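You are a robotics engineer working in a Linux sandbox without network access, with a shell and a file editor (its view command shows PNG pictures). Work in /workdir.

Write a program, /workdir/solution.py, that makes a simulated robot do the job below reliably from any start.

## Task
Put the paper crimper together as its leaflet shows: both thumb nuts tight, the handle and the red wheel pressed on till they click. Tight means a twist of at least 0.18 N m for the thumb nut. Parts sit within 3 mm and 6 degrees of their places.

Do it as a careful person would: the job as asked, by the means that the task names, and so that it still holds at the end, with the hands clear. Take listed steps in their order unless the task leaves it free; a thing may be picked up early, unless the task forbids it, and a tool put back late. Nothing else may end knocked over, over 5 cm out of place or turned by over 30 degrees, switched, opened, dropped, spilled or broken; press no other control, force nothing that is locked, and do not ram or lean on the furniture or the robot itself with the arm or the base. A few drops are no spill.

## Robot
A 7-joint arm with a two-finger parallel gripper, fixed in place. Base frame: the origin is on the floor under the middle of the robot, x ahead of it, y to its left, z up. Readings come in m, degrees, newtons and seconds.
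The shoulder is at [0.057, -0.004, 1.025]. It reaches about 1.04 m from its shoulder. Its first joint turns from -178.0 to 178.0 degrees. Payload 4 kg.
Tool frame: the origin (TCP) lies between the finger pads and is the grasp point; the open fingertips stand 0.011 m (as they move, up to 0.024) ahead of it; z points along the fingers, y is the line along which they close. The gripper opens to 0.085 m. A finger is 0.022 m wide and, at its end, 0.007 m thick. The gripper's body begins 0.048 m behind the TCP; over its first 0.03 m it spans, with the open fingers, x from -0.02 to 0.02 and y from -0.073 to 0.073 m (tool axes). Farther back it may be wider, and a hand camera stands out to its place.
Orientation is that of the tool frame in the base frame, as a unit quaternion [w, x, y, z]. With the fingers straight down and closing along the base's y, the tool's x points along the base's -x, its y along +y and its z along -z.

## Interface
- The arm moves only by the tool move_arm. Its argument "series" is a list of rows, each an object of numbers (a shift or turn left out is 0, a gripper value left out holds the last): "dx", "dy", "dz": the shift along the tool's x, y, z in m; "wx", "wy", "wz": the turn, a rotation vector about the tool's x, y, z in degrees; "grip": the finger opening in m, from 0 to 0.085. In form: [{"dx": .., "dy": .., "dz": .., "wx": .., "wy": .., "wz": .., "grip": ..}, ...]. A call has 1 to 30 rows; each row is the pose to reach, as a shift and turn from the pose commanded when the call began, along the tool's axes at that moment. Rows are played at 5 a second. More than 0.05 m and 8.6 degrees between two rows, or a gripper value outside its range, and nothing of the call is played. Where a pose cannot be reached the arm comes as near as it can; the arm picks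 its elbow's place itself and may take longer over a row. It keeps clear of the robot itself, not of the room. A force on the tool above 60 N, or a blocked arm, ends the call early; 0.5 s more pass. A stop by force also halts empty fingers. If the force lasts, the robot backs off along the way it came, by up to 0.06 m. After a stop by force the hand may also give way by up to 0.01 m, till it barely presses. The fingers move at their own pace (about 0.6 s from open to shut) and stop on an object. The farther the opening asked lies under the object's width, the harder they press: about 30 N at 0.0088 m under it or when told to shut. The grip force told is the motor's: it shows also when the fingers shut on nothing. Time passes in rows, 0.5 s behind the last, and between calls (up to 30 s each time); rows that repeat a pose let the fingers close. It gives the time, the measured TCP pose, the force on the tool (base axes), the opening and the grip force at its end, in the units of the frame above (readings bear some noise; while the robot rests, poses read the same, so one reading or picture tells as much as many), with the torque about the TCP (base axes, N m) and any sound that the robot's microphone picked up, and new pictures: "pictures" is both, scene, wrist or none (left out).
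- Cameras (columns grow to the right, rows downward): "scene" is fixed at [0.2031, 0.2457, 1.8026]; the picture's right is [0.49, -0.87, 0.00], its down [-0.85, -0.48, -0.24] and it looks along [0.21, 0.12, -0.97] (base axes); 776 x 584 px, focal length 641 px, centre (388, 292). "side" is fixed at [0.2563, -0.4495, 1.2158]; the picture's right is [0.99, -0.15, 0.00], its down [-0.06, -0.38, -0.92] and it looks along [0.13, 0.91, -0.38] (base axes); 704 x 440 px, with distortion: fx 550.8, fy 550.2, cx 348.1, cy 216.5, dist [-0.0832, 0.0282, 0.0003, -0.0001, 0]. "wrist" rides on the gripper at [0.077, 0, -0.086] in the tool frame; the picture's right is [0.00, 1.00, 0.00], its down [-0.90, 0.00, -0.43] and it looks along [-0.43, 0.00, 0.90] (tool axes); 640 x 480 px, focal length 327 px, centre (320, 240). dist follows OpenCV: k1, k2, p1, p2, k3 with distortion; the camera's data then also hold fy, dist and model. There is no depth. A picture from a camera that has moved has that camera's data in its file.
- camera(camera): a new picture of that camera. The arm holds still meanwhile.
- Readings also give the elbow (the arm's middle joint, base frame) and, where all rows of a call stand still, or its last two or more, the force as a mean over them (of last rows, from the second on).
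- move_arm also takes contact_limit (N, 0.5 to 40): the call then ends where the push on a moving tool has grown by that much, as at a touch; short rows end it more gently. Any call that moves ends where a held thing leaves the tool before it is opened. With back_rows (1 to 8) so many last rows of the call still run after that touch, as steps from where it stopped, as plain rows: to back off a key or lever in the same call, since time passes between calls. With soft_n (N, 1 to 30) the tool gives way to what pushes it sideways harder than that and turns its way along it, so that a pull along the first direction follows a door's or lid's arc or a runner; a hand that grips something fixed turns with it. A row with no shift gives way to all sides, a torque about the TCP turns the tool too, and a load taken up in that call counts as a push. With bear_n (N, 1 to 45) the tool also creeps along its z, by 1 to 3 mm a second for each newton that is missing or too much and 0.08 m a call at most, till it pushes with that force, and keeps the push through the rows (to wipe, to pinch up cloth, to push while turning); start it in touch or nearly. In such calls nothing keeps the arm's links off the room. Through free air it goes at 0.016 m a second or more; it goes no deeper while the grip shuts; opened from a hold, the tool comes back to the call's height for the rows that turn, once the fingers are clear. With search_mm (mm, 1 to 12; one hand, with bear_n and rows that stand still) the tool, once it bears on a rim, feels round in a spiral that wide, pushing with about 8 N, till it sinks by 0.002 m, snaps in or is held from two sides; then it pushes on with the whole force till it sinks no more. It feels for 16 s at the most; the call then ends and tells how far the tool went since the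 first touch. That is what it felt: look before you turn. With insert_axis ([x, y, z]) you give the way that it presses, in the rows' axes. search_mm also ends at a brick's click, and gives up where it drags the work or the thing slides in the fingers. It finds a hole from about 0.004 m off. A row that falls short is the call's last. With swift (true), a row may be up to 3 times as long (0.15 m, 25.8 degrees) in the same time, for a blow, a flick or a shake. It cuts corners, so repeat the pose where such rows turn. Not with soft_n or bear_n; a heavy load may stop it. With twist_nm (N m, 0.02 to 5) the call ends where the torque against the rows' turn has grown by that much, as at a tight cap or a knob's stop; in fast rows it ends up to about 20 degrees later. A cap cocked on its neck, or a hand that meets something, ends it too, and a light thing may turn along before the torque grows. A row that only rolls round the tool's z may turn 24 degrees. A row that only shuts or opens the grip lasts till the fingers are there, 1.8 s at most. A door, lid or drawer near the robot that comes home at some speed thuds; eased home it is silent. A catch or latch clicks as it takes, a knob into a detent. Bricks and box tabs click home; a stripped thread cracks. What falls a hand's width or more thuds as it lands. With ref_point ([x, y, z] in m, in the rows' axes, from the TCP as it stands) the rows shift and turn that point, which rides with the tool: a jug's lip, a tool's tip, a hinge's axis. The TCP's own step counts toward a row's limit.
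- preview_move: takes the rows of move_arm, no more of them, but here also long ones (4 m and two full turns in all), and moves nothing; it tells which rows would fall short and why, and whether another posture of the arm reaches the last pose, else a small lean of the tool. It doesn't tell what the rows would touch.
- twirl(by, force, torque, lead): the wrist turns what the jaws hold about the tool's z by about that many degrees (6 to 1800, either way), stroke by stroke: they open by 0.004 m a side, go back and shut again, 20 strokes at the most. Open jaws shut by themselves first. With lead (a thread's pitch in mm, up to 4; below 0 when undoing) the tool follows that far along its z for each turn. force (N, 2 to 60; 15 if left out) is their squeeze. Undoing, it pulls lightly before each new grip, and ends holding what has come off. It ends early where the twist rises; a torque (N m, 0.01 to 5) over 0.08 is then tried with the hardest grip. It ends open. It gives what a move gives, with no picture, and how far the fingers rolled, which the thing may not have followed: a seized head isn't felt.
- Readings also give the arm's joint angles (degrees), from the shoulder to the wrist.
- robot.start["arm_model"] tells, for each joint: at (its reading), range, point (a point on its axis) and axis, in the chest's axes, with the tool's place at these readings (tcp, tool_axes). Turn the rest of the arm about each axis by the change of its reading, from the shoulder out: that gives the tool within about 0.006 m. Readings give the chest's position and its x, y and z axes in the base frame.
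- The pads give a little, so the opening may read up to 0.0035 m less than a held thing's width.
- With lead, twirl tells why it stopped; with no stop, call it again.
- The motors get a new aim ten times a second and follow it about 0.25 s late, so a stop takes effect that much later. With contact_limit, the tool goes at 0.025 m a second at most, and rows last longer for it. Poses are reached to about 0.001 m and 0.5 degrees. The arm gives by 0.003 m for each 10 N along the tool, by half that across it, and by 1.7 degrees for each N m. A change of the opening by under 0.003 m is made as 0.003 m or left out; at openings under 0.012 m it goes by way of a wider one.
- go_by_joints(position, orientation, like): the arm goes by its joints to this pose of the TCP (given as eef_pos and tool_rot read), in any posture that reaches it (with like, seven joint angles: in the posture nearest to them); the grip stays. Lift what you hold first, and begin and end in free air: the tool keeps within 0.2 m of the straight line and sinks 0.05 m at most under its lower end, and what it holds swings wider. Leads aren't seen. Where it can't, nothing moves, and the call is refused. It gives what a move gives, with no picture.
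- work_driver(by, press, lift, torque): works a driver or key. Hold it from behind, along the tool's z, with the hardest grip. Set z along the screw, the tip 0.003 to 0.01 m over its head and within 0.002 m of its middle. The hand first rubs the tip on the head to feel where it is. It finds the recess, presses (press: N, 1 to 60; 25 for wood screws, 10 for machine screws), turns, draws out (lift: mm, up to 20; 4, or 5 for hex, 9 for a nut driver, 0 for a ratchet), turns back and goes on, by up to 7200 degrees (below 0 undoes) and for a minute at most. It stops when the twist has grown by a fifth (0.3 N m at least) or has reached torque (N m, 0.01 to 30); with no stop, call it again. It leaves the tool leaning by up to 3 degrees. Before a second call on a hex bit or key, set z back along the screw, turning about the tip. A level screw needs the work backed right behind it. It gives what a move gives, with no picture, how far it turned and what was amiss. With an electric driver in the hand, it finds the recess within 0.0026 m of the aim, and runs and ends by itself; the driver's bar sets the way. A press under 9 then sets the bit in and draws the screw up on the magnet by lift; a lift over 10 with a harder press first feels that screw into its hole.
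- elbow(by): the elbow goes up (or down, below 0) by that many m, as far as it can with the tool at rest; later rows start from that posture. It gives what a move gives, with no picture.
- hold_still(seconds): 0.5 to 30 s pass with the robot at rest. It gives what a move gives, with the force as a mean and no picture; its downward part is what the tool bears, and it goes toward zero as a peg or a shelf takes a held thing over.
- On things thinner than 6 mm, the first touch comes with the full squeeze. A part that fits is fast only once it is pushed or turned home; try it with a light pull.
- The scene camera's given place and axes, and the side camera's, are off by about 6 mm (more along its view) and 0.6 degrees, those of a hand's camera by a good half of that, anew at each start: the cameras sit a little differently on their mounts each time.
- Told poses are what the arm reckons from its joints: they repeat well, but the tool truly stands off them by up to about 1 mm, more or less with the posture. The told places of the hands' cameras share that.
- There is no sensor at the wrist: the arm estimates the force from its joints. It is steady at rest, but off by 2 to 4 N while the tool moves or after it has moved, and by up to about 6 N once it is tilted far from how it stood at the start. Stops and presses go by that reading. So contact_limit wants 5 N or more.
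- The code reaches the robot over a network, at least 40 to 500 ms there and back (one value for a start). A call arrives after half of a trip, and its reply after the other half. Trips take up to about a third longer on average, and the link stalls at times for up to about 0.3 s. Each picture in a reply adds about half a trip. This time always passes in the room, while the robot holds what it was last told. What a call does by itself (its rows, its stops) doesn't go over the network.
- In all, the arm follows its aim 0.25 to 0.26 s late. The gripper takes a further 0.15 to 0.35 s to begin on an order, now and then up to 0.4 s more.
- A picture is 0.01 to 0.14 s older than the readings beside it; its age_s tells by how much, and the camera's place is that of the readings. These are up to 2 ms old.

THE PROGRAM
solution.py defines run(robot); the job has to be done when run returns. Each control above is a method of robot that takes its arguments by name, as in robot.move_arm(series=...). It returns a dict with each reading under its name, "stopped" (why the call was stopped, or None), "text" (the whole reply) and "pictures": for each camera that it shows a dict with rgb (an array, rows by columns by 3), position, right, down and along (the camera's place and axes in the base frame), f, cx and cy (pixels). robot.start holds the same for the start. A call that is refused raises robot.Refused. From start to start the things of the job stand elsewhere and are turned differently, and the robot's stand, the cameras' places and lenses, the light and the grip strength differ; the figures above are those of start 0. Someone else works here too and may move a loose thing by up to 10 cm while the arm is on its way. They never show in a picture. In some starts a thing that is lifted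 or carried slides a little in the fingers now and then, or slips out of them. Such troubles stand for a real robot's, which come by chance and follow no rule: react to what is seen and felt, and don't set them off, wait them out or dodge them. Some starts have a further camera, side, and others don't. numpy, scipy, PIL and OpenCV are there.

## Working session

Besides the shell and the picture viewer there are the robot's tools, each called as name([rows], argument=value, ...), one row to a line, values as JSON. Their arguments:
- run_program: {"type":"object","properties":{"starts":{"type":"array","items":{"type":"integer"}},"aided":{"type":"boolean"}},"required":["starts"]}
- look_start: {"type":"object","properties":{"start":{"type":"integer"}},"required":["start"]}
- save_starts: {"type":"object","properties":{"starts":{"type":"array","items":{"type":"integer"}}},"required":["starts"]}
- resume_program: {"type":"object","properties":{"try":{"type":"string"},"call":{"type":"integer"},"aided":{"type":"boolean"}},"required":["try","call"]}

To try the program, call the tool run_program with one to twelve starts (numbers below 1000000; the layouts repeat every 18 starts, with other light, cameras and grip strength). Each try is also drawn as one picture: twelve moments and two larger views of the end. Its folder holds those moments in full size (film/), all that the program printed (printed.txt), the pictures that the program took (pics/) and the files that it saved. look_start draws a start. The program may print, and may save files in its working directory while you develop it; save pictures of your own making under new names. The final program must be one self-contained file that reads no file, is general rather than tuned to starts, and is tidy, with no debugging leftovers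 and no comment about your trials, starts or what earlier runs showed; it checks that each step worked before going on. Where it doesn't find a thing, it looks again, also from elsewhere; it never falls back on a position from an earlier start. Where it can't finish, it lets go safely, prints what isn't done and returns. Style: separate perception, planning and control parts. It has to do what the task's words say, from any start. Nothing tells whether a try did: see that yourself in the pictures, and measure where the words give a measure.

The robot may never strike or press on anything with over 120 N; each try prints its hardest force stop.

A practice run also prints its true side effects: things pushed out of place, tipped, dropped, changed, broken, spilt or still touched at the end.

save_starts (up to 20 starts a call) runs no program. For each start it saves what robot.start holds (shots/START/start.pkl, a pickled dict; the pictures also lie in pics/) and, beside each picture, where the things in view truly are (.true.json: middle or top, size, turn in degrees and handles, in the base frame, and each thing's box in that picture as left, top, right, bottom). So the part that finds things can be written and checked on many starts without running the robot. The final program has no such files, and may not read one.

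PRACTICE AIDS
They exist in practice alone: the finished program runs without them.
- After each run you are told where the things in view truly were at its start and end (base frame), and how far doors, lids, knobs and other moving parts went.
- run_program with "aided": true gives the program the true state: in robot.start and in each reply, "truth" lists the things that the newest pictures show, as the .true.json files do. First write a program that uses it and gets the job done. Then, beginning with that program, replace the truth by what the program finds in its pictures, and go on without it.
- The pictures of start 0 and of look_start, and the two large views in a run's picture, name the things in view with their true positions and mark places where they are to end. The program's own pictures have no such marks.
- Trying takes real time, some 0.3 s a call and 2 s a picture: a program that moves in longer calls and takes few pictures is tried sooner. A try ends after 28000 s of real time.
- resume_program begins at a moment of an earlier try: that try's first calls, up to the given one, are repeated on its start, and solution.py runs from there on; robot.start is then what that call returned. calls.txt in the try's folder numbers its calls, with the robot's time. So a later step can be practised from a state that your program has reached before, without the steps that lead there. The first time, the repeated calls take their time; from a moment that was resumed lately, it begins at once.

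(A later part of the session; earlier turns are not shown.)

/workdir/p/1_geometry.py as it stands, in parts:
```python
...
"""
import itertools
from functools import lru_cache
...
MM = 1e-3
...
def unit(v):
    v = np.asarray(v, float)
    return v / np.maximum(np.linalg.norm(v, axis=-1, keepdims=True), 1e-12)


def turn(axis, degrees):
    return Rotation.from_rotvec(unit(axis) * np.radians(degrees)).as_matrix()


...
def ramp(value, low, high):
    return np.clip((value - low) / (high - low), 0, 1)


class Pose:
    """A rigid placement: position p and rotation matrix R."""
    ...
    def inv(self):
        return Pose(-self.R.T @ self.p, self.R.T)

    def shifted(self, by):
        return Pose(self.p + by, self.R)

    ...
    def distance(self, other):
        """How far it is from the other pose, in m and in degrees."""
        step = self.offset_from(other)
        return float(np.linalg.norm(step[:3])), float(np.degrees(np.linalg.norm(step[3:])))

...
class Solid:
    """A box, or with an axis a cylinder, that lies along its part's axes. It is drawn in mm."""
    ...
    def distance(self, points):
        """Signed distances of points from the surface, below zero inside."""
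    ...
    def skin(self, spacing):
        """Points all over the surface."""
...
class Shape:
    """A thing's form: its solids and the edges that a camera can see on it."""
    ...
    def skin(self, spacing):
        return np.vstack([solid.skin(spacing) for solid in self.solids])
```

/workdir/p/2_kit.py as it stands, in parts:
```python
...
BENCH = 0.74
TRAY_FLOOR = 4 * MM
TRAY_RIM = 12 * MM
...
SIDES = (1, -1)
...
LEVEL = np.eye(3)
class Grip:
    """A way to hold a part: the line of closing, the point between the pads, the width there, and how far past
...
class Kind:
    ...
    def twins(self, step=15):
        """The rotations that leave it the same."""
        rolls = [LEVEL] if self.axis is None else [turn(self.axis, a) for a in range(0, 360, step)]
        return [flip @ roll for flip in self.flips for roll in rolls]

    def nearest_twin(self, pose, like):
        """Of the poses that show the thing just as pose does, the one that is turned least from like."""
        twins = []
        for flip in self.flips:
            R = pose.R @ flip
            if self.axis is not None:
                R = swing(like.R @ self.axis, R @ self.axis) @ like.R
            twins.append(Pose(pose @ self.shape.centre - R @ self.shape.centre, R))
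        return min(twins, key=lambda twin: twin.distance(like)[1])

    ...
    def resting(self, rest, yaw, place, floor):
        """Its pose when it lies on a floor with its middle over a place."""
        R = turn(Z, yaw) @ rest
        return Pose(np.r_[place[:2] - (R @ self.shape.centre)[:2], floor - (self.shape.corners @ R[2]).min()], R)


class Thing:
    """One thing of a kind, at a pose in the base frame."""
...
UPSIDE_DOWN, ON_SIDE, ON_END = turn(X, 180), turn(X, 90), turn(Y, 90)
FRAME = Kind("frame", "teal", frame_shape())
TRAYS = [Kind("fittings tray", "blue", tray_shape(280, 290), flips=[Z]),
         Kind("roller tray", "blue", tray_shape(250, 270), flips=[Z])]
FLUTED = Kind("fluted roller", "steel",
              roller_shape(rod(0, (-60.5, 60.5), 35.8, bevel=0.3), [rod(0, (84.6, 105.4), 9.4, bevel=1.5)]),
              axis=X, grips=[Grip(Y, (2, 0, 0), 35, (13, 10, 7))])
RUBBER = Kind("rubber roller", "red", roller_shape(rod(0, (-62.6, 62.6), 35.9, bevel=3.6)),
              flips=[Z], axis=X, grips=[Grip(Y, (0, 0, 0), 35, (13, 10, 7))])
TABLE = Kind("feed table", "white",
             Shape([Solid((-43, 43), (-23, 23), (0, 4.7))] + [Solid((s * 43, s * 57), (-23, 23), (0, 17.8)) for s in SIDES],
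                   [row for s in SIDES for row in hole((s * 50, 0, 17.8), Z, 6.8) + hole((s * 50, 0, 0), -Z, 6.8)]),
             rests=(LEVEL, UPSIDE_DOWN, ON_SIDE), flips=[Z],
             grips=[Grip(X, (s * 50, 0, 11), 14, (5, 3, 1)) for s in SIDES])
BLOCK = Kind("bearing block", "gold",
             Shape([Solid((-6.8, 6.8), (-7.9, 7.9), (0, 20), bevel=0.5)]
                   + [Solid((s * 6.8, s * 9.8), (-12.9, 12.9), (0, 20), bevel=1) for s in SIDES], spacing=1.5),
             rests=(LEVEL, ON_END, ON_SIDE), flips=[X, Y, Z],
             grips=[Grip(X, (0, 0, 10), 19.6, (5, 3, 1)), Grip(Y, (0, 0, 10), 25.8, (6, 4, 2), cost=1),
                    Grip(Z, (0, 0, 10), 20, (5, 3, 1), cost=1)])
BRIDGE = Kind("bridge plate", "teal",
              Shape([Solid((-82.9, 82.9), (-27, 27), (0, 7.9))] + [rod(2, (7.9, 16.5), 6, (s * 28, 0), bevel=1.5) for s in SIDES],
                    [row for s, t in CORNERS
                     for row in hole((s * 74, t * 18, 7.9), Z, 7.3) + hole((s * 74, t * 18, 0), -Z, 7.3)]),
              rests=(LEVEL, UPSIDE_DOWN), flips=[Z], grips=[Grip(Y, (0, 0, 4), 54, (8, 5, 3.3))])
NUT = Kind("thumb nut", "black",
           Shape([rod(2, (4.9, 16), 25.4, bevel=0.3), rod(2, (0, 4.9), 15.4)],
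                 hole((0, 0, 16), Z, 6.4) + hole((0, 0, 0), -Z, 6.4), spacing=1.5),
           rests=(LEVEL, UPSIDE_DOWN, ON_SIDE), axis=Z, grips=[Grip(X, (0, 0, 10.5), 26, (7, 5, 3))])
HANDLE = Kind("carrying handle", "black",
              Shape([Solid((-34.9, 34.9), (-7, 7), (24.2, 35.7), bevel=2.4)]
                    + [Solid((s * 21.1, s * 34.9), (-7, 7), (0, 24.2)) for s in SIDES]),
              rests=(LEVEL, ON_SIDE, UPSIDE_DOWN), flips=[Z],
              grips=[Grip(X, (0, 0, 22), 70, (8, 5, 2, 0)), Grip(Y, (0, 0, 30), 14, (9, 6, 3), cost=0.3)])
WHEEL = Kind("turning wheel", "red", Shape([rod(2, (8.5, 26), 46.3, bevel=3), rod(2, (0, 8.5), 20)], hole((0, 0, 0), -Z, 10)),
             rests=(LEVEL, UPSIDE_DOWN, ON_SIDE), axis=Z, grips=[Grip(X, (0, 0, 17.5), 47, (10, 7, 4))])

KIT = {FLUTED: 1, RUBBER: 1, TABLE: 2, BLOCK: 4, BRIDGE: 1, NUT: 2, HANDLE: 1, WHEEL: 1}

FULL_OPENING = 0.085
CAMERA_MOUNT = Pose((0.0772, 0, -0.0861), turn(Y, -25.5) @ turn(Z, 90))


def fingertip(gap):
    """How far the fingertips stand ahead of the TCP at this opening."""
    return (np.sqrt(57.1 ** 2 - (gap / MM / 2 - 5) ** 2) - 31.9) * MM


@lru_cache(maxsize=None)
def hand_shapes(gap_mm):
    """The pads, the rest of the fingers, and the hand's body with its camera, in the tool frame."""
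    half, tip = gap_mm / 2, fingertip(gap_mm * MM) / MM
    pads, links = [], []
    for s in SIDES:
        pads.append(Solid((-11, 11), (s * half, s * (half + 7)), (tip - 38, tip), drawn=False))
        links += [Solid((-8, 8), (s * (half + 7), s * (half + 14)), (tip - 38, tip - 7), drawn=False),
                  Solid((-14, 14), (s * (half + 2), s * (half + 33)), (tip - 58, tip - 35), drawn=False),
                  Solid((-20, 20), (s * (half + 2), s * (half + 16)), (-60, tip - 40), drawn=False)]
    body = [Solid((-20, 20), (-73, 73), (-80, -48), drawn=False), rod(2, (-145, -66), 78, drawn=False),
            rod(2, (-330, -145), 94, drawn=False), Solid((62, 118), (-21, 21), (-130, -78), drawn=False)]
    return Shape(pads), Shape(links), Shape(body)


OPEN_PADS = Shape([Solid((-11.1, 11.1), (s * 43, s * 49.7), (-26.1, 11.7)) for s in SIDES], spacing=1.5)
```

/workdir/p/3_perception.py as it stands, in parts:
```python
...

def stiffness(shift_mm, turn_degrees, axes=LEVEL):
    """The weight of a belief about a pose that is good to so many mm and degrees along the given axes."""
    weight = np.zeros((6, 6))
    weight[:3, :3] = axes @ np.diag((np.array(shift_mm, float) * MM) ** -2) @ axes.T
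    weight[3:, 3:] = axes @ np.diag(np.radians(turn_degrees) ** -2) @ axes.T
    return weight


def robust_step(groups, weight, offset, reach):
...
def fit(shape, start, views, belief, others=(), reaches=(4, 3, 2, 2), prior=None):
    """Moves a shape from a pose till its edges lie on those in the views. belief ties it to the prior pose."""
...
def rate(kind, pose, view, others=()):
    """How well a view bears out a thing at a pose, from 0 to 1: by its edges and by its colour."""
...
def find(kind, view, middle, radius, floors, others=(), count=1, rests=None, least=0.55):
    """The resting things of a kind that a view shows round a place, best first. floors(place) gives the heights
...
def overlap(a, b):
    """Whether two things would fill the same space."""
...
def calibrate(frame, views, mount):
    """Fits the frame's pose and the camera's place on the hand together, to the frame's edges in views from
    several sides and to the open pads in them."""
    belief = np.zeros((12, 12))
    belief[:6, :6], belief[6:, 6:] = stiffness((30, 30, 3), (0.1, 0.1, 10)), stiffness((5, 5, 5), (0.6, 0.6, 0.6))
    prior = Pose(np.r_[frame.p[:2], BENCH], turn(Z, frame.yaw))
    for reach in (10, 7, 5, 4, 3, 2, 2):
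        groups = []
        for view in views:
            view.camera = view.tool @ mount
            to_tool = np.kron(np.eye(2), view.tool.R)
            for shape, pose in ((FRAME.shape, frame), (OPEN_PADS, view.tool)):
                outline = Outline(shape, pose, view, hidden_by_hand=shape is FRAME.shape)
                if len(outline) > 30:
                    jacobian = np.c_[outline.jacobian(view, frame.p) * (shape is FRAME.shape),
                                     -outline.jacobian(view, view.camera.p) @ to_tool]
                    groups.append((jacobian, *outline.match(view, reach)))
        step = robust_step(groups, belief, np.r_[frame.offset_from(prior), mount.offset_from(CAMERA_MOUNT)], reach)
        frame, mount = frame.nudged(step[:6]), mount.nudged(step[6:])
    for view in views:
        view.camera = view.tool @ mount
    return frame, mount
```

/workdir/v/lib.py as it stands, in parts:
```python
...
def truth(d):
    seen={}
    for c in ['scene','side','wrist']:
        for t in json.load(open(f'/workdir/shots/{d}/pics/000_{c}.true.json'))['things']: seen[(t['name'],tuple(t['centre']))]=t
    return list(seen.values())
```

```bash
cd /workdir && python3 - <<'E'
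import re
s=open('p/2_kit.py').read()
s=s.replace('''KIT = {FLUTED: 1, RUBBER: 1, TABLE: 2, BLOCK: 4, BRIDGE: 1, NUT: 2, HANDLE: 1, WHEEL: 1}
''','''KIT = {FLUTED: 1, RUBBER: 1, TABLE: 2, BLOCK: 4, BRIDGE: 1, NUT: 2, HANDLE: 1, WHEEL: 1}
LEAFLET = Shape([Solid((-290, 290), (0, 20), (0, 310), drawn=False)])
LEAFLET_STAND = Pose((0, 0.115, 0), turn(X, -26))


class Seat:
    """A part's place on the frame. It goes in along the way, is guided over the last mm of travel, and is let go
    so many mm short where the fingers have no room to follow it."""

    def __init__(self, name, kind, place, travel, way=-Z, attitude=LEVEL, short=0):
        self.name, self.kind, self.pose = name, kind, Pose(np.array(place) * MM, attitude)
        self.way, self.travel, self.short = way, travel * MM, short * MM


SEATS = [Seat("fluted roller", FLUTED, (0, 0, 42.3), 73),
         Seat("back feed table", TABLE, (0, 47, 54), 11.6),
         Seat("front feed table", TABLE, (0, -47, 54), 11.6),
         Seat("lower left bearing block", BLOCK, (-73.9, 0, 50.2), 56.8, short=5),
         Seat("lower right bearing block", BLOCK, (73.9, 0, 50.2), 56.8, short=5),
         Seat("rubber roller", RUBBER, (0, 0, 78.2), 37),
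         Seat("upper left bearing block", BLOCK, (-73.9, 0, 86.2), 20.8, short=5),
         Seat("upper right bearing block", BLOCK, (73.9, 0, 86.2), 20.8, short=5),
         Seat("bridge plate", BRIDGE, (0, 0, 107), 21.8),
         Seat("left thumb nut", NUT, (-74, -18, 115), 13.8),
         Seat("right thumb nut", NUT, (74, 18, 115), 13.8),
         Seat("carrying handle", HANDLE, (0, 0, 115), 8.5),
         Seat("red wheel", WHEEL, (85, 0, 42.3), 20.4, way=-X, attitude=ON_END)]
''')
s=s.replace('''    def nearest_twin(self, pose, like):''','''    def turned(self, pose, R):
        """The pose with its middle kept and another rotation."""
        return Pose(pose @ self.shape.centre - R @ self.shape.centre, R)

    def nearest_twin(self, pose, like):''')
s=s.replace("twins.append(Pose(pose @ self.shape.centre - R @ self.shape.centre, R))","twins.append(self.turned(pose, R))")
s=s.replace("OPEN_PADS = Shape([Solid((-11.1, 11.1), (s * 43, s * 49.7), (-26.1, 11.7))","OPEN_PADS = Shape([Solid((-11.1, 11.1), (s * 43.2, s * 49.9), (-25.8, 12.2))")
s=s.replace("Grip(X, (0, 0, 10), 19.6, (5, 3, 1))","Grip(X, (0, 0, 10), 19.6, (4, 2, 0))")
open('p/2_kit.py','w').write(s)
s=open('p/3_perception.py').read()
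s=s.replace('''def stiffness(shift_mm, turn_degrees, axes=LEVEL):
    """The weight of a belief about a pose that is good to so many mm and degrees along the given axes."""
''','''def stiffness(shift_mm, turn_degrees, axes=LEVEL, pivot=(0, 0, 0)):
    """The weight of a belief about a pose that is good to so many mm and degrees along the given axes, at a pivot
    that lies so far from the pose's origin."""
''')
s=s.replace('''** -2) @ axes.T
    return weight
''','''** -2) @ axes.T
    lever = np.eye(6)
    lever[:3, 3:] = np.cross(np.eye(3), pivot).T
    return lever.T @ weight @ lever
''')
s=s.replace("for shape, pose in ((FRAME.shape, frame), (OPEN_PADS, view.tool)):","for shape, pose in ((FRAME.shape, frame), (OPEN_PADS, view.tool))[:1 if reach > 3 else 2]:")
s=s.replace("for reach in (10, 7, 5, 4, 3, 2, 2):","for reach in (12, 9, 7, 5, 4, 4, 3, 2, 2):")
s+='''

class Scene:
    """What is known to be where."""

    def __init__(self):
        self.frame, self.trays, self.loose, self.seated = None, [], [], {}

    def mounted(self):
        return [Thing(seat.kind, self.frame.pose @ pose) for seat, pose in self.seated.items()]

    def things(self, but=None):
        return [thing for thing in [self.frame] + self.trays + self.loose + self.mounted() if thing is not but]

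    def floors(self, kind, place):
        """The heights that a thing of a kind may rest on at a place, the likeliest first."""
        if (np.abs(self.frame.pose.inv() @ place)[:2] < FRAME.shape.solids[0].half[:2]).all():
            return [BENCH + FRAME.shape.solids[0].corners[:, 2].max(), BENCH]
        for tray in self.trays:
            inset = (tray.kind.shape.solids[0].half - np.abs(tray.pose.inv() @ place))[:2].min()
            if inset > -8 * MM:
                return [BENCH + TRAY_RIM] * (kind is BRIDGE) + [BENCH + TRAY_FLOOR] + [BENCH] * int(inset < 8 * MM)
        return [BENCH] + [BENCH + TRAY_FLOOR] * (len(self.trays) < len(TRAYS))

    def search(self, kind, view, middle, radius, count):
        others = [self.frame] + self.mounted()
        return find(kind, view, middle, radius, lambda place: self.floors(kind, place), others, count)

    def note(self, thing):
        self.loose = [other for other in self.loose if not overlap(thing, other)] + [thing]

    def missing(self, kind):
        return KIT[kind] - sum(thing.kind is kind for thing in self.things())

    def survey(self, view, middle, radius=0.25):
        """Adds the trays and parts that a view shows and that aren't known yet."""
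        for kind in TRAYS:
            if not any(tray.kind is kind for tray in self.trays):
                self.trays += find(kind, view, middle, 0.12, lambda place: [BENCH], [self.frame])
        for kind in KIT:
            if self.missing(kind) > 0:
                for thing in self.search(kind, view, middle, radius, KIT[kind]):
                    if all(thing.quality > other.quality for other in self.things() if overlap(thing, other)):
                        self.note(thing)

    def track_frame(self, view, others=()):
        """Fits the frame anew to a close view; tells how well the view bears it out."""
        others = self.mounted() + list(others)
        belief = stiffness((1.5, 1.5, 0.3), (0.1, 0.1, 0.5))
        level = Pose(self.frame.pose.p, turn(Z, self.frame.pose.yaw))
        pose = fit(FRAME.shape, self.frame.pose, [view], belief, others, (5, 3, 2, 2), level)
        self.frame = Thing(FRAME, pose, rate(FRAME, pose, view, others))
        return self.frame.quality
'''
open('p/3_perception.py','w').write(s)
E
cat > p/4_planning.py <<'E'

# ======================================================================================================================
# Planning
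# ======================================================================================================================

SHOULDER = np.array([0.06, 0, 1.025])
UPPER_ARM, FOREARM, WRIST_TO_TCP = 0.4208, 0.3144, 0.3095
REACH = 0.727
HOVER = 0.07
FINGERS_DOWN = turn(Y, 180)


def joint_angles(tool):
    """The joints' angles for a tool pose, with the elbow upright."""
    wrist = tool.p - WRIST_TO_TCP * tool.R[:, 2] - SHOULDER
    span = min(np.linalg.norm(wrist), REACH)
    base = np.arctan2(wrist[1], wrist[0])
    elbow = np.arccos(np.clip((span ** 2 - UPPER_ARM ** 2 - FOREARM ** 2) / (2 * UPPER_ARM * FOREARM), -1, 1))
    shoulder = (np.arctan2(np.hypot(*wrist[:2]), wrist[2])
                - np.arctan2(FOREARM * np.sin(elbow), UPPER_ARM + FOREARM * np.cos(elbow)))
    cb, sb, cp, sp = np.cos(base), np.sin(base), np.cos(shoulder + elbow), np.sin(shoulder + elbow)
    rest = np.array([[cb * cp, sb * cp, -sp], [-sb, cb, 0], [cb * sp, sb * sp, cp]]) @ tool.R
    return np.degrees([base, shoulder, 0, elbow, -np.arctan2(rest[1, 2], rest[0, 2]),
                       np.arccos(np.clip(rest[2, 2], -1, 1)), -np.arctan2(-rest[2, 1], rest[2, 0])])


def attitude(q):
    """The tool's rotation at these joint angles."""
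    return turn(Z, q[0]) @ turn(Y, q[1] + q[3]) @ turn(Z, -q[4]) @ turn(Y, q[5]) @ turn(Z, 180 - q[6])


def stretch(tool):
    return np.linalg.norm(tool.p - WRIST_TO_TCP * tool.R[:, 2] - SHOULDER)


def lean(tool):
    return np.degrees(np.arccos(np.clip(-tool.R[2, 2], -1, 1)))


def strain(tool):
    """How awkward a pose is for the arm: 0 when it is easy, infinite when it is beyond it."""
    if lean(tool) > 78 or stretch(tool) > REACH:
        return np.inf
    q = np.abs(joint_angles(tool))
    if q[3] > 138 or not 14 < q[5] < 111 or q[4] > 140 or q[6] > 166:
        return np.inf
    return (2 * ramp(stretch(tool), 0.69, REACH) + ramp(q[3], 120, 138) + ramp(-q[5], -30, -14) + ramp(q[5], 100, 111)
            + ramp(q[4], 70, 140) + 1.5 * ramp(q[6], 125, 166) + 0.2 * q[6] / 180)


def within_reach(tool):
    """The pose, drawn in toward the shoulder as far as the arm's length asks."""
    wrist = tool.p - WRIST_TO_TCP * tool.R[:, 2] - SHOULDER
    excess = np.hypot(*wrist[:2]) - np.sqrt(max((REACH + 2 * MM) ** 2 - wrist[2] ** 2, 0.01))
    return tool.shifted(-max(excess, 0) * unit(wrist * (1, 1, 0)))


class Obstacles:
    """The things that the hand has to keep clear of, as points on their surfaces."""
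    CELL = 0.005

    def __init__(self, scene, things):
        self.clouds = [thing.pose @ thing.kind.shape.skin((5 if thing.kind in TRAYS else 3) * MM) for thing in things]
        self.clouds.append(scene.frame.pose @ LEAFLET_STAND @ LEAFLET.skin(12 * MM))
        self.middles = np.array([(cloud.min(0) + cloud.max(0)) / 2 for cloud in self.clouds])
        self.radii = np.array([np.linalg.norm(np.ptp(cloud, axis=0)) / 2 for cloud in self.clouds])

    def plus(self, thing):
        """These obstacles and one more."""
        more = copy.copy(self)
        more.clouds = self.clouds + [thing.pose @ thing.kind.shape.skin(3 * MM)]
        more.middles, more.radii = np.vstack([self.middles, thing.centre]), np.r_[self.radii, thing.kind.shape.radius]
        return more

    def clearance(self, shape, pose, enough):
        """How far a shape at a pose stays from the obstacles and the bench; no more than enough is told."""
        corners = pose @ shape.corners
        low, high = corners.min(0) - enough, corners.max(0) + enough
        gaps = np.linalg.norm(self.middles - np.clip(self.middles, low, high), axis=1)
        least = min(enough, corners[:, 2].min() - BENCH)
        for index in np.flatnonzero(gaps < self.radii):
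            cloud = self.clouds[index]
            near = cloud[((cloud > low) & (cloud < high)).all(1)]
            if len(near):
                least = min(least, shape.distance(pose.inv() @ near).min())
        return least

    def crowding(self, tool, gap):
        """How cramped the hand is at a pose: 0 with room to spare, infinite when it might touch."""
        cost = 0
        for shape, (least, enough) in zip(hand_shapes(round(gap / MM)), ((1.2, 3), (2.5, 6), (6, 15))):
            room = self.clearance(shape, tool, enough * MM) / MM
            if room < least:
                return np.inf
            cost += ramp(-room, -enough, -least)
        return cost

    def heights(self, margin):
        """A map of the highest point within a margin of each cell, over 2.4 m round the robot."""
        points = np.vstack(self.clouds)
        tops = np.full((480, 480), BENCH, np.float32)
        np.maximum.at(tops, self.cells(points), points[:, 2])
        return cv2.dilate(tops, np.ones((2 * int(margin / self.CELL) + 1,) * 2, np.uint8))

    def cells(self, points):
        return tuple(np.clip(np.round(points[:, :2] / self.CELL).astype(int) + 240, 0, 479).T)


def route(start, goal, obstacles, gap, load=None):
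    """Waypoints from one pose to another, over the obstacles, with the wrist turning as its joints allow. load is
    the held thing, in the tool frame."""
    points = np.vstack([shape.skin(0.012) for shape in hand_shapes(round(gap / MM))]
                       + ([load.pose @ load.kind.shape.skin(0.008)] if load else []))
    tops, steps = obstacles.heights(0.02), np.linspace(0, 1, 31)
    first, last = joint_angles(start), joint_angles(goal)
    poses = [Pose(start.p + t * (goal.p - start.p), attitude(first + t * (last - first))) for t in steps]
    poses[0], poses[-1] = start, goal
    lift = np.zeros(len(steps))
    for _ in range(2):
        lifted = [within_reach(pose.shifted(up * Z)) @ points for pose, up in zip(poses, lift)]
        lift = roof(np.maximum(lift + [(tops[obstacles.cells(p)] - p[:, 2]).max() + 0.018 for p in lifted], 0))
    return [start] + [within_reach(pose.shifted(up * Z)) for pose, up in zip(poses, lift)] + [goal]


def roof(values):
    """The lowest line over the values that has no dip."""
    top, at = values.copy(), np.arange(len(values))
    for i, j in itertools.combinations(at, 2):
        top[i:j + 1] = np.maximum(top[i:j + 1], np.interp(at[i:j + 1], (i, j), (values[i], values[j])))
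    return top


def viewpoint(target, distance, tool, obstacles, heading=None):
    """An easy tool pose from which the wrist camera looks at a target from a distance, along a heading if given."""
    options = []
    for yaw in range(0, 360, 15) if heading is None else heading + np.arange(-45, 46, 15):
        for tilt in (0, -15, 15, -30, 30):
            R = turn(Z, yaw) @ turn(Y, -tilt) @ FINGERS_DOWN
            pose = Pose(target - R @ (CAMERA_MOUNT @ (distance * Z)), R)
            detour = abs(joint_angles(pose)[6] - joint_angles(tool)[6]) / 120 if heading is None else abs(yaw - heading) / 20
            options.append((strain(pose) + abs(tilt) / 15 + detour, pose))
    for cost, pose in sorted(options, key=lambda option: option[0]):
        if cost < np.inf and obstacles.crowding(pose.shifted(-0.02 * Z), FULL_OPENING) < 1:
            return pose
    return None


class Grasp:
    """How a part is moved: by which grip, with the tool where in the part's own frame, from which pose to which
    (each as the twin that suits the hand), and with what opening the fingers come up to it."""

    def __init__(self, grip, hand, source, target, gap, cost):
        self.grip, self.hand, self.source, self.target, self.gap, self.cost = grip, hand, source, target, gap, cost


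def hand_poses(kind):
    """Every way to hold a part: the grip, the tool's pose in the part's frame, and a cost."""
    for grip in kind.grips:
        across = np.roll(grip.closing, 1)
        rolled_alike = kind.axis is not None and abs(kind.axis @ grip.closing) > 0.5
        for side, angle in itertools.product(SIDES, [0] if rolled_alike else range(0, 360, 15)):
            y, z = side * grip.closing, turn(grip.closing, angle) @ across
            for rank, bite in enumerate(grip.bites):
                hand = Pose(grip.centre + (bite - fingertip(grip.width)) * z, np.c_[np.cross(y, z), y, z])
                yield grip, hand, grip.cost + 0.5 * rank


class Station:
    """One end of a move: a part's pose there, what is round it, and where the hand comes from."""

    def __init__(self, thing, obstacles, back, upright=False):
        self.kind, self.back, self.upright = thing.kind, back, upright
        self.obstacles = obstacles.plus(thing)
        self.twins = [thing.kind.turned(thing.pose, thing.pose.R @ twin) for twin in thing.kind.twins()]
        self.ups = np.array([twin.R[2] for twin in self.twins])

    def options(self, hand):
        """The twins that the arm can serve with the hand placed so on the part, with their costs, easiest first."""
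        options = []
        for index in np.flatnonzero(self.ups @ hand.R[:, 2] < (-0.995 if self.upright else -0.2)):
            tool = self.twins[index] @ hand
            cost = strain(tool) + 1.2 * (lean(tool) / 30) ** 1.5
            if cost < np.inf and strain(tool.shifted(self.back)) < np.inf:
                options.append((cost, self.twins[index]))
        return sorted(options, key=lambda option: option[0])

    def best(self, options, hand, grip, plays):
        """The cheapest of the options that leaves the hand room: its cost, its twin, and the fingers' opening."""
        best = (np.inf, None, None)
        for (cost, twin), (rank, play) in itertools.product(options, enumerate(plays)):
            tool, gap = twin @ hand, min(grip.width + 2 * play, FULL_OPENING)
            cost += 0.4 * rank
            for back, opening in ((0, grip.width + 6 * MM), (0, gap), (0.3, gap), (0.6, gap), (1, gap)):
                if cost < best[0]:
                    cost += self.obstacles.crowding(tool.shifted(back * self.back), opening) * (0.5 if back == 0 else 0.1)
            if cost < best[0]:
                best = (cost, twin, gap)
        return best


def plan_grasp(source, target):
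    """The best grasp that takes a part from one station to another, or None."""
    candidates = []
    for grip, hand, cost in hand_poses(source.kind):
        picks = source.options(hand)
        places = picks and target.options(hand)
        if places:
            candidates.append((cost + picks[0][0] + places[0][0], cost, grip, hand, picks, places))
    best = None
    for least, cost, grip, hand, picks, places in sorted(candidates, key=lambda candidate: candidate[0]):
        if best and least >= best.cost:
            break
        pick_cost, pick, gap = source.best(picks, hand, grip, (9 * MM, 5 * MM))
        if pick_cost < np.inf:
            place_cost, place, _ = target.best(places, hand, grip, (4 * MM,))
            if cost + pick_cost + place_cost < (best.cost if best else np.inf):
                best = Grasp(grip, hand, pick, place, gap, cost + pick_cost + place_cost)
    return best


def loose_station(scene, thing):
    return Station(thing, Obstacles(scene, scene.things(but=thing)), 0.04 * Z)


def seat_station(scene, seat, leaving):
    frame = scene.frame.pose
    part = Thing(seat.kind, frame @ seat.pose.shifted(-seat.short * seat.way))
    back = -(seat.travel + 0.015) * frame.R @ seat.way
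    return Station(part, Obstacles(scene, scene.things(but=leaving)), back, upright=seat.kind is NUT)
E
sed -i 's/^import itertools/import copy\nimport itertools/' p/1_geometry.py
cat > v/t4.py <<'E'
exec(open('/workdir/v/lib.py').read())
for d in (6,8,10,116):
    s=pickle.load(open(f'shots/{d}/start.pkl','rb')); q=s['tool_rot']
    T=Pose(s['eef_pos'],Rotation.from_quat(q[1:]+q[:1]).as_matrix()); print(joint_angles(T),s['joint angles'],np.abs(attitude(joint_angles(T))-T.R).max())
T=Pose([.5,.2,.9],turn([1,2,3],40)@FINGERS_DOWN); print(np.abs(attitude(joint_angles(T))-T.R).max())
NAMES={k.name:k for k in list(KIT)+TRAYS}
def scene_of(d):
    sc=Scene(); T=truth(d)
    FR={3:[.49,0,0],15:[.41,.46,0]}
    f=[t['centre'] for t in T if t['name']=='crimper frame']
    f=f[0] if f else FR[d%18]
    sc.frame=Thing(FRAME,Pose(f[:2]+[BENCH],turn(Z,-90 if d%18 in(3,5) else -45)))
    for t in T:
        k=NAMES.get(t['name'])
        if k is None: continue
        rest=LEVEL
        if k is HANDLE and t['foot_top_z'][1]-t['foot_top_z'][0]<.02: rest=ON_SIDE
        if k is BLOCK and t['foot_top_z'][1]-t['foot_top_z'][0]>.023: rest=ON_SIDE
        yaw=t['yaw']+(90 if k in(FLUTED,RUBBER) else 0)
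        th=Thing(k,k.resting(rest,yaw,np.array(t['centre']),t['foot_top_z'][0]))
        (sc.trays if k in TRAYS else sc.loose).append(th)
    return sc
def desc(tool): return 'lean%2.0f q%s'%(lean(tool),joint_angles(tool)[3:].round().astype(int))
for d in map(int,sys.argv[1:]):
    sc=scene_of(d); print('--',d)
    for seat in SEATS:
        t0=time.time(); c=[t for t in sc.loose if t.kind is seat.kind]
        if c:
            th=c[0]; g=plan_grasp(loose_station(sc,th),seat_station(sc,seat,th))
            if g is None: print('%-26s NONE'%seat.name, th.centre, '%.1fs'%(time.time()-t0))
            else:
                bite=(g.hand.p-g.grip.centre)@g.hand.R[:,2]+fingertip(g.grip.width)
                print('%-26s cost %.1f w%2.0f bite %.0f gap %.0f pick %s place %s %.1fs'%(seat.name,g.cost,g.grip.width*1e3,bite*1e3,g.gap*1e3,desc(g.source@g.hand),desc(g.target@g.hand),time.time()-t0))
            sc.loose.remove(th)
        sc.seated[seat]=seat.pose
E
python3 v/t4.py 0 9 5
```

```text
[83.95 21.03  0.   87.26 -0.   71.71 96.05] [82.9, 21.1, -1.3, 87.1, 0.5, 71.8, 95.7] 4.221086761108563e-16
[ 36.12  25.46   0.    70.35  -0.    84.19 143.88] [31.1, 25.8, -8.2, 70.1, 3.6, 84.3, 141.2] 6.303813455929184e-16
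[ 53.1   17.41   0.    90.09  -0.07  72.41 126.92] [51.5, 17.5, -2.0, 90.0, 0.6, 72.5, 126.5] 2.198762005800603e-16
[95.03 23.09  0.   86.52 -0.   70.39 84.97] [94.1, 23.1, -1.2, 86.5, 0.5, 70.4, 84.7] 3.791413885643327e-16
4.440892098500626e-16Traceback (most recent call last):
  File "/workdir/v/t4.py", line 25, in <module>
    sc=scene_of(d); print('--',d)
  File "/workdir/v/t4.py", line 11, in scene_of
    f=f[0] if f else FR[d%18]
                     ~~^^^^^^
KeyError: 0
```

```bash
cd /workdir && sed -i 's/FR={3:\[.49,0,0\],15:\[.41,.46,0\]}/FR={0:[.41,.495,0],1:[.375,.46,0],2:[.445,.46,0],4:[.41,.495,0],5:[.49,.11,0],6:[.269,.495,0],7:[.375,.53,0],8:[.304,.53,0],9:[.481,.495,0],10:[.375,.46,0],11:[.481,.495,0],12:[.516,.46,0],13:[.375,.46,0],14:[.375,.53,0],16:[.304,.46,0],17:[.41,.354,0],3:[.49,0,0],15:[.41,.46,0]}/' v/t4.py && python3 v/t4.py 0 9 5 | tail -n +6
```

```text
-- 0
fluted roller              cost 1.4 w35 bite 13 gap 53 pick lean15 q[55 16 56 21] place lean15 q[40 -2 87 82] 0.5s
back feed table            NONE [0.62 0.38 0.75] 0.1s
front feed table           cost 2.1 w14 bite 1 gap 32 pick lean15 q[ 89 -11  30  30] place lean15 q[100   4  28  -9] 0.3s
lower left bearing block   cost 1.5 w20 bite 2 gap 38 pick lean 0 q[ 94   0  41 -88] place lean 0 q[ 62   0  64 -16] 0.4s
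lower right bearing block  cost 2.7 w20 bite 2 gap 38 pick lean 0 q[ 101    0   36 -158] place lean 0 q[69  0 60 -3] 1.1s
rubber roller              cost 1.3 w35 bite 13 gap 53 pick lean15 q[37 13 64 35] place lean 0 q[67  0 62 80] 0.5s
upper left bearing block   cost 0.5 w20 bite 2 gap 38 pick lean 0 q[83  0 48 24] place lean 0 q[ 59   0  69 -16] 0.2s
upper right bearing block  cost 0.5 w20 bite 2 gap 38 pick lean 0 q[101   0  37  11] place lean 0 q[67  0 65 -3] 0.2s
bridge plate               cost 0.2 w54 bite 8 gap 72 pick lean 0 q[70  0 54 56] place lean 0 q[65  0 66 80] 0.1s
left thumb nut             cost 0.0 w26 bite 7 gap 44 pick lean 0 q[94  0 41 -5] place lean 0 q[63  0 69 -2] 0.2s
right thumb nut            cost 1.9 w26 bite 3 gap 44 pick lean 0 q[91  0 43 39] place lean 0 q[60  0 71 -3] 0.3s
carrying handle            cost 0.0 w70 bite 8 gap 85 pick lean 0 q[74  0 52 26] place lean 0 q[ 63   0  69 -10] 0.1s
red wheel                  cost 4.6 w47 bite 10 gap 65 pick lean45 q[  57   49   69 -121] place lean45 q[ 60 -43  78 -51] 0.2s
-- 9
fluted roller              cost 2.2 w35 bite 10 gap 53 pick lean15 q[ 63   1  43 -92] place lean15 q[ 79   2  36 -97] 1.0s
back feed table            NONE [0.69 0.37 0.75] 0.1s
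front feed table           cost 2.0 w14 bite 1 gap 32 pick lean15 q[ 73 -10  39  30] place lean15 q[90  0 33  0] 0.2s
lower left bearing block   cost 2.4 w20 bite 2 gap 38 pick lean 0 q[  90    0   43 -149] place lean 0 q[ 49   0  71 -11] 0.7s
lower right bearing block  cost 1.4 w20 bite 2 gap 38 pick lean 0 q[90  0 44 16] place lean 0 q[54  0 69  2] 0.3s
rubber roller              cost 2.4 w35 bite 10 gap 53 pick lean15 q[ 36  -2  59 -81] place lean 0 q[53  0 70 85] 0.7s
upper left bearing block   cost 0.6 w20 bite 2 gap 38 pick lean 0 q[ 66   0  58 -50] place lean 0 q[ 47   0  76 -11] 0.2s
upper right bearing block  cost 0.5 w20 bite 2 gap 38 pick lean 0 q[86  0 46 22] place lean 0 q[51  0 73  2] 0.2s
bridge plate               cost 0.2 w54 bite 8 gap 72 pick lean 0 q[66  0 57 76] place lean 0 q[50  0 74 85] 0.1s
left thumb nut             cost 0.0 w26 bite 7 gap 44 pick lean 0 q[78  0 50 -2] place lean 0 q[52  0 75  4] 0.2s
right thumb nut            cost 0.0 w26 bite 7 gap 44 pick lean 0 q[67  0 56 -5] place lean 0 q[42  0 80  2] 0.2s
carrying handle            NONE [0.68 0.17 0.75] 0.1s
red wheel                  cost 4.7 w47 bite 10 gap 65 pick lean45 q[  50   50   68 -114] place lean47 q[ 56 -48  74 -37] 0.2s
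-- 5
fluted roller              cost 1.0 w35 bite 13 gap 53 pick lean 0 q[83  0 47 64] place lean15 q[89 -4 59 80] 0.4s
back feed table            cost 4.3 w14 bite 1 gap 32 pick lean15 q[107 -20  20  45] place lean15 q[ 73  -4  72 166] 0.3s
front feed table           cost 3.3 w14 bite 1 gap 32 pick lean15 q[88  7 58 18] place lean15 q[125  25  17 129] 0.2s
lower left bearing block   NONE [ 0.34 -0.01  0.75] 0.8s
lower right bearing block  cost 1.6 w20 bite 2 gap 38 pick lean 0 q[120   0  25  -5] place lean 0 q[107   0  40  -5] 0.4s
rubber roller              cost 0.5 w35 bite 13 gap 53 pick lean 0 q[68  0 56 75] place lean 0 q[104   0  42  76] 0.5s
upper left bearing block   cost 2.7 w20 bite 2 gap 30 pick lean15 q[102  11  48  26] place lean15 q[ 81  -5  71 -17] 0.7s
upper right bearing block  cost 1.7 w20 bite 2 gap 38 pick lean15 q[117  10  40  17] place lean15 q[88 -1 68 -3] 0.3s
bridge plate               cost 0.1 w54 bite 8 gap 72 pick lean 0 q[94  0 40 55] place lean 0 q[102   0  47  76] 0.1s
left thumb nut             cost 0.6 w26 bite 7 gap 44 pick lean 0 q[122   0  23  -6] place lean 0 q[100   0  51   6] 0.2s
right thumb nut            cost 0.3 w26 bite 7 gap 44 pick lean 0 q[117   0  26  24] place lean 0 q[100   0  51  -5] 0.2s
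carrying handle            cost 0.1 w70 bite 8 gap 85 pick lean 0 q[107   0  33  37] place lean 0 q[101   0  51 -14] 0.1s
red wheel                  cost 5.3 w47 bite 10 gap 65 pick lean45 q[  80   40   71 -145] place lean45 q[ 99 -45  62 -29] 0.8s
```

```bash
cd /workdir && cat > v/t3.py <<'E'
exec(open('/workdir/v/lib.py').read())
from collections import Counter
C=Counter()
for d in os.listdir('shots'):
    for t in truth(d):
        if 'foot_top_z' in t: C[(t['name'],t.get('tilt'),tuple(t['foot_top_z']))]+=1
for k in sorted(C,key=str): print(k,C[k])
print([t for t in truth(5) if 'block' in t['name']])
E
python3 v/t3.py
```

```text
('bearing block', 0, (0.74, 0.76)) 42
('bearing block', 0, (0.744, 0.764)) 110
('bridge plate', 0, (0.752, 0.769)) 38
('carrying handle', 0, (0.744, 0.78)) 12
('carrying handle', 90, (0.744, 0.758)) 26
('crimper frame', 0, (0.74, 0.868)) 23
('crimper leaflet', 0, (0.74, 1.005)) 7
('feed table', 0, (0.744, 0.762)) 76
('fittings tray', 0, (0.74, 0.752)) 30
('fluted roller', 90, (0.744, 0.779)) 38
('folded cream t-shirt', 0, (0.738, 0.762)) 3
('folded cream t-shirt', 0, (0.761, 0.782)) 4
('roller tray', 0, (0.74, 0.763)) 7
('rubber roller', 90, (0.744, 0.779)) 38
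('thumb nut', 0, (0.74, 0.756)) 2
('thumb nut', 0, (0.744, 0.76)) 74
('turning wheel', 0, (0.744, 0.77)) 38
[{'name': 'bearing block', 'centre': [0.34, -0.011, 0.75], 'size': [0.02, 0.026, 0.02], 'yaw': -69.0, 'tilt': 0, 'foot_top_z': [0.74, 0.76], 'box': [433, 46, 460, 78]}, {'name': 'bearing block', 'centre': [0.412, -0.129, 0.754], 'size': [0.02, 0.026, 0.02], 'yaw': -115.0, 'tilt': 0, 'foot_top_z': [0.744, 0.764], 'box': [328, 116, 352, 144]}, {'name': 'bearing block', 'centre': [0.414, -0.188, 0.754], 'size': [0.02, 0.026, 0.02], 'yaw': -77.0, 'tilt': 0, 'foot_top_z': [0.744, 0.764], 'box': [280, 118, 302, 145]}, {'name': 'bearing block', 'centre': [0.327, -0.173, 0.754], 'size': [0.02, 0.026, 0.02], 'yaw': 89.0, 'tilt': 0, 'foot_top_z': [0.744, 0.764], 'box': [291, 33, 311, 62]}]
```

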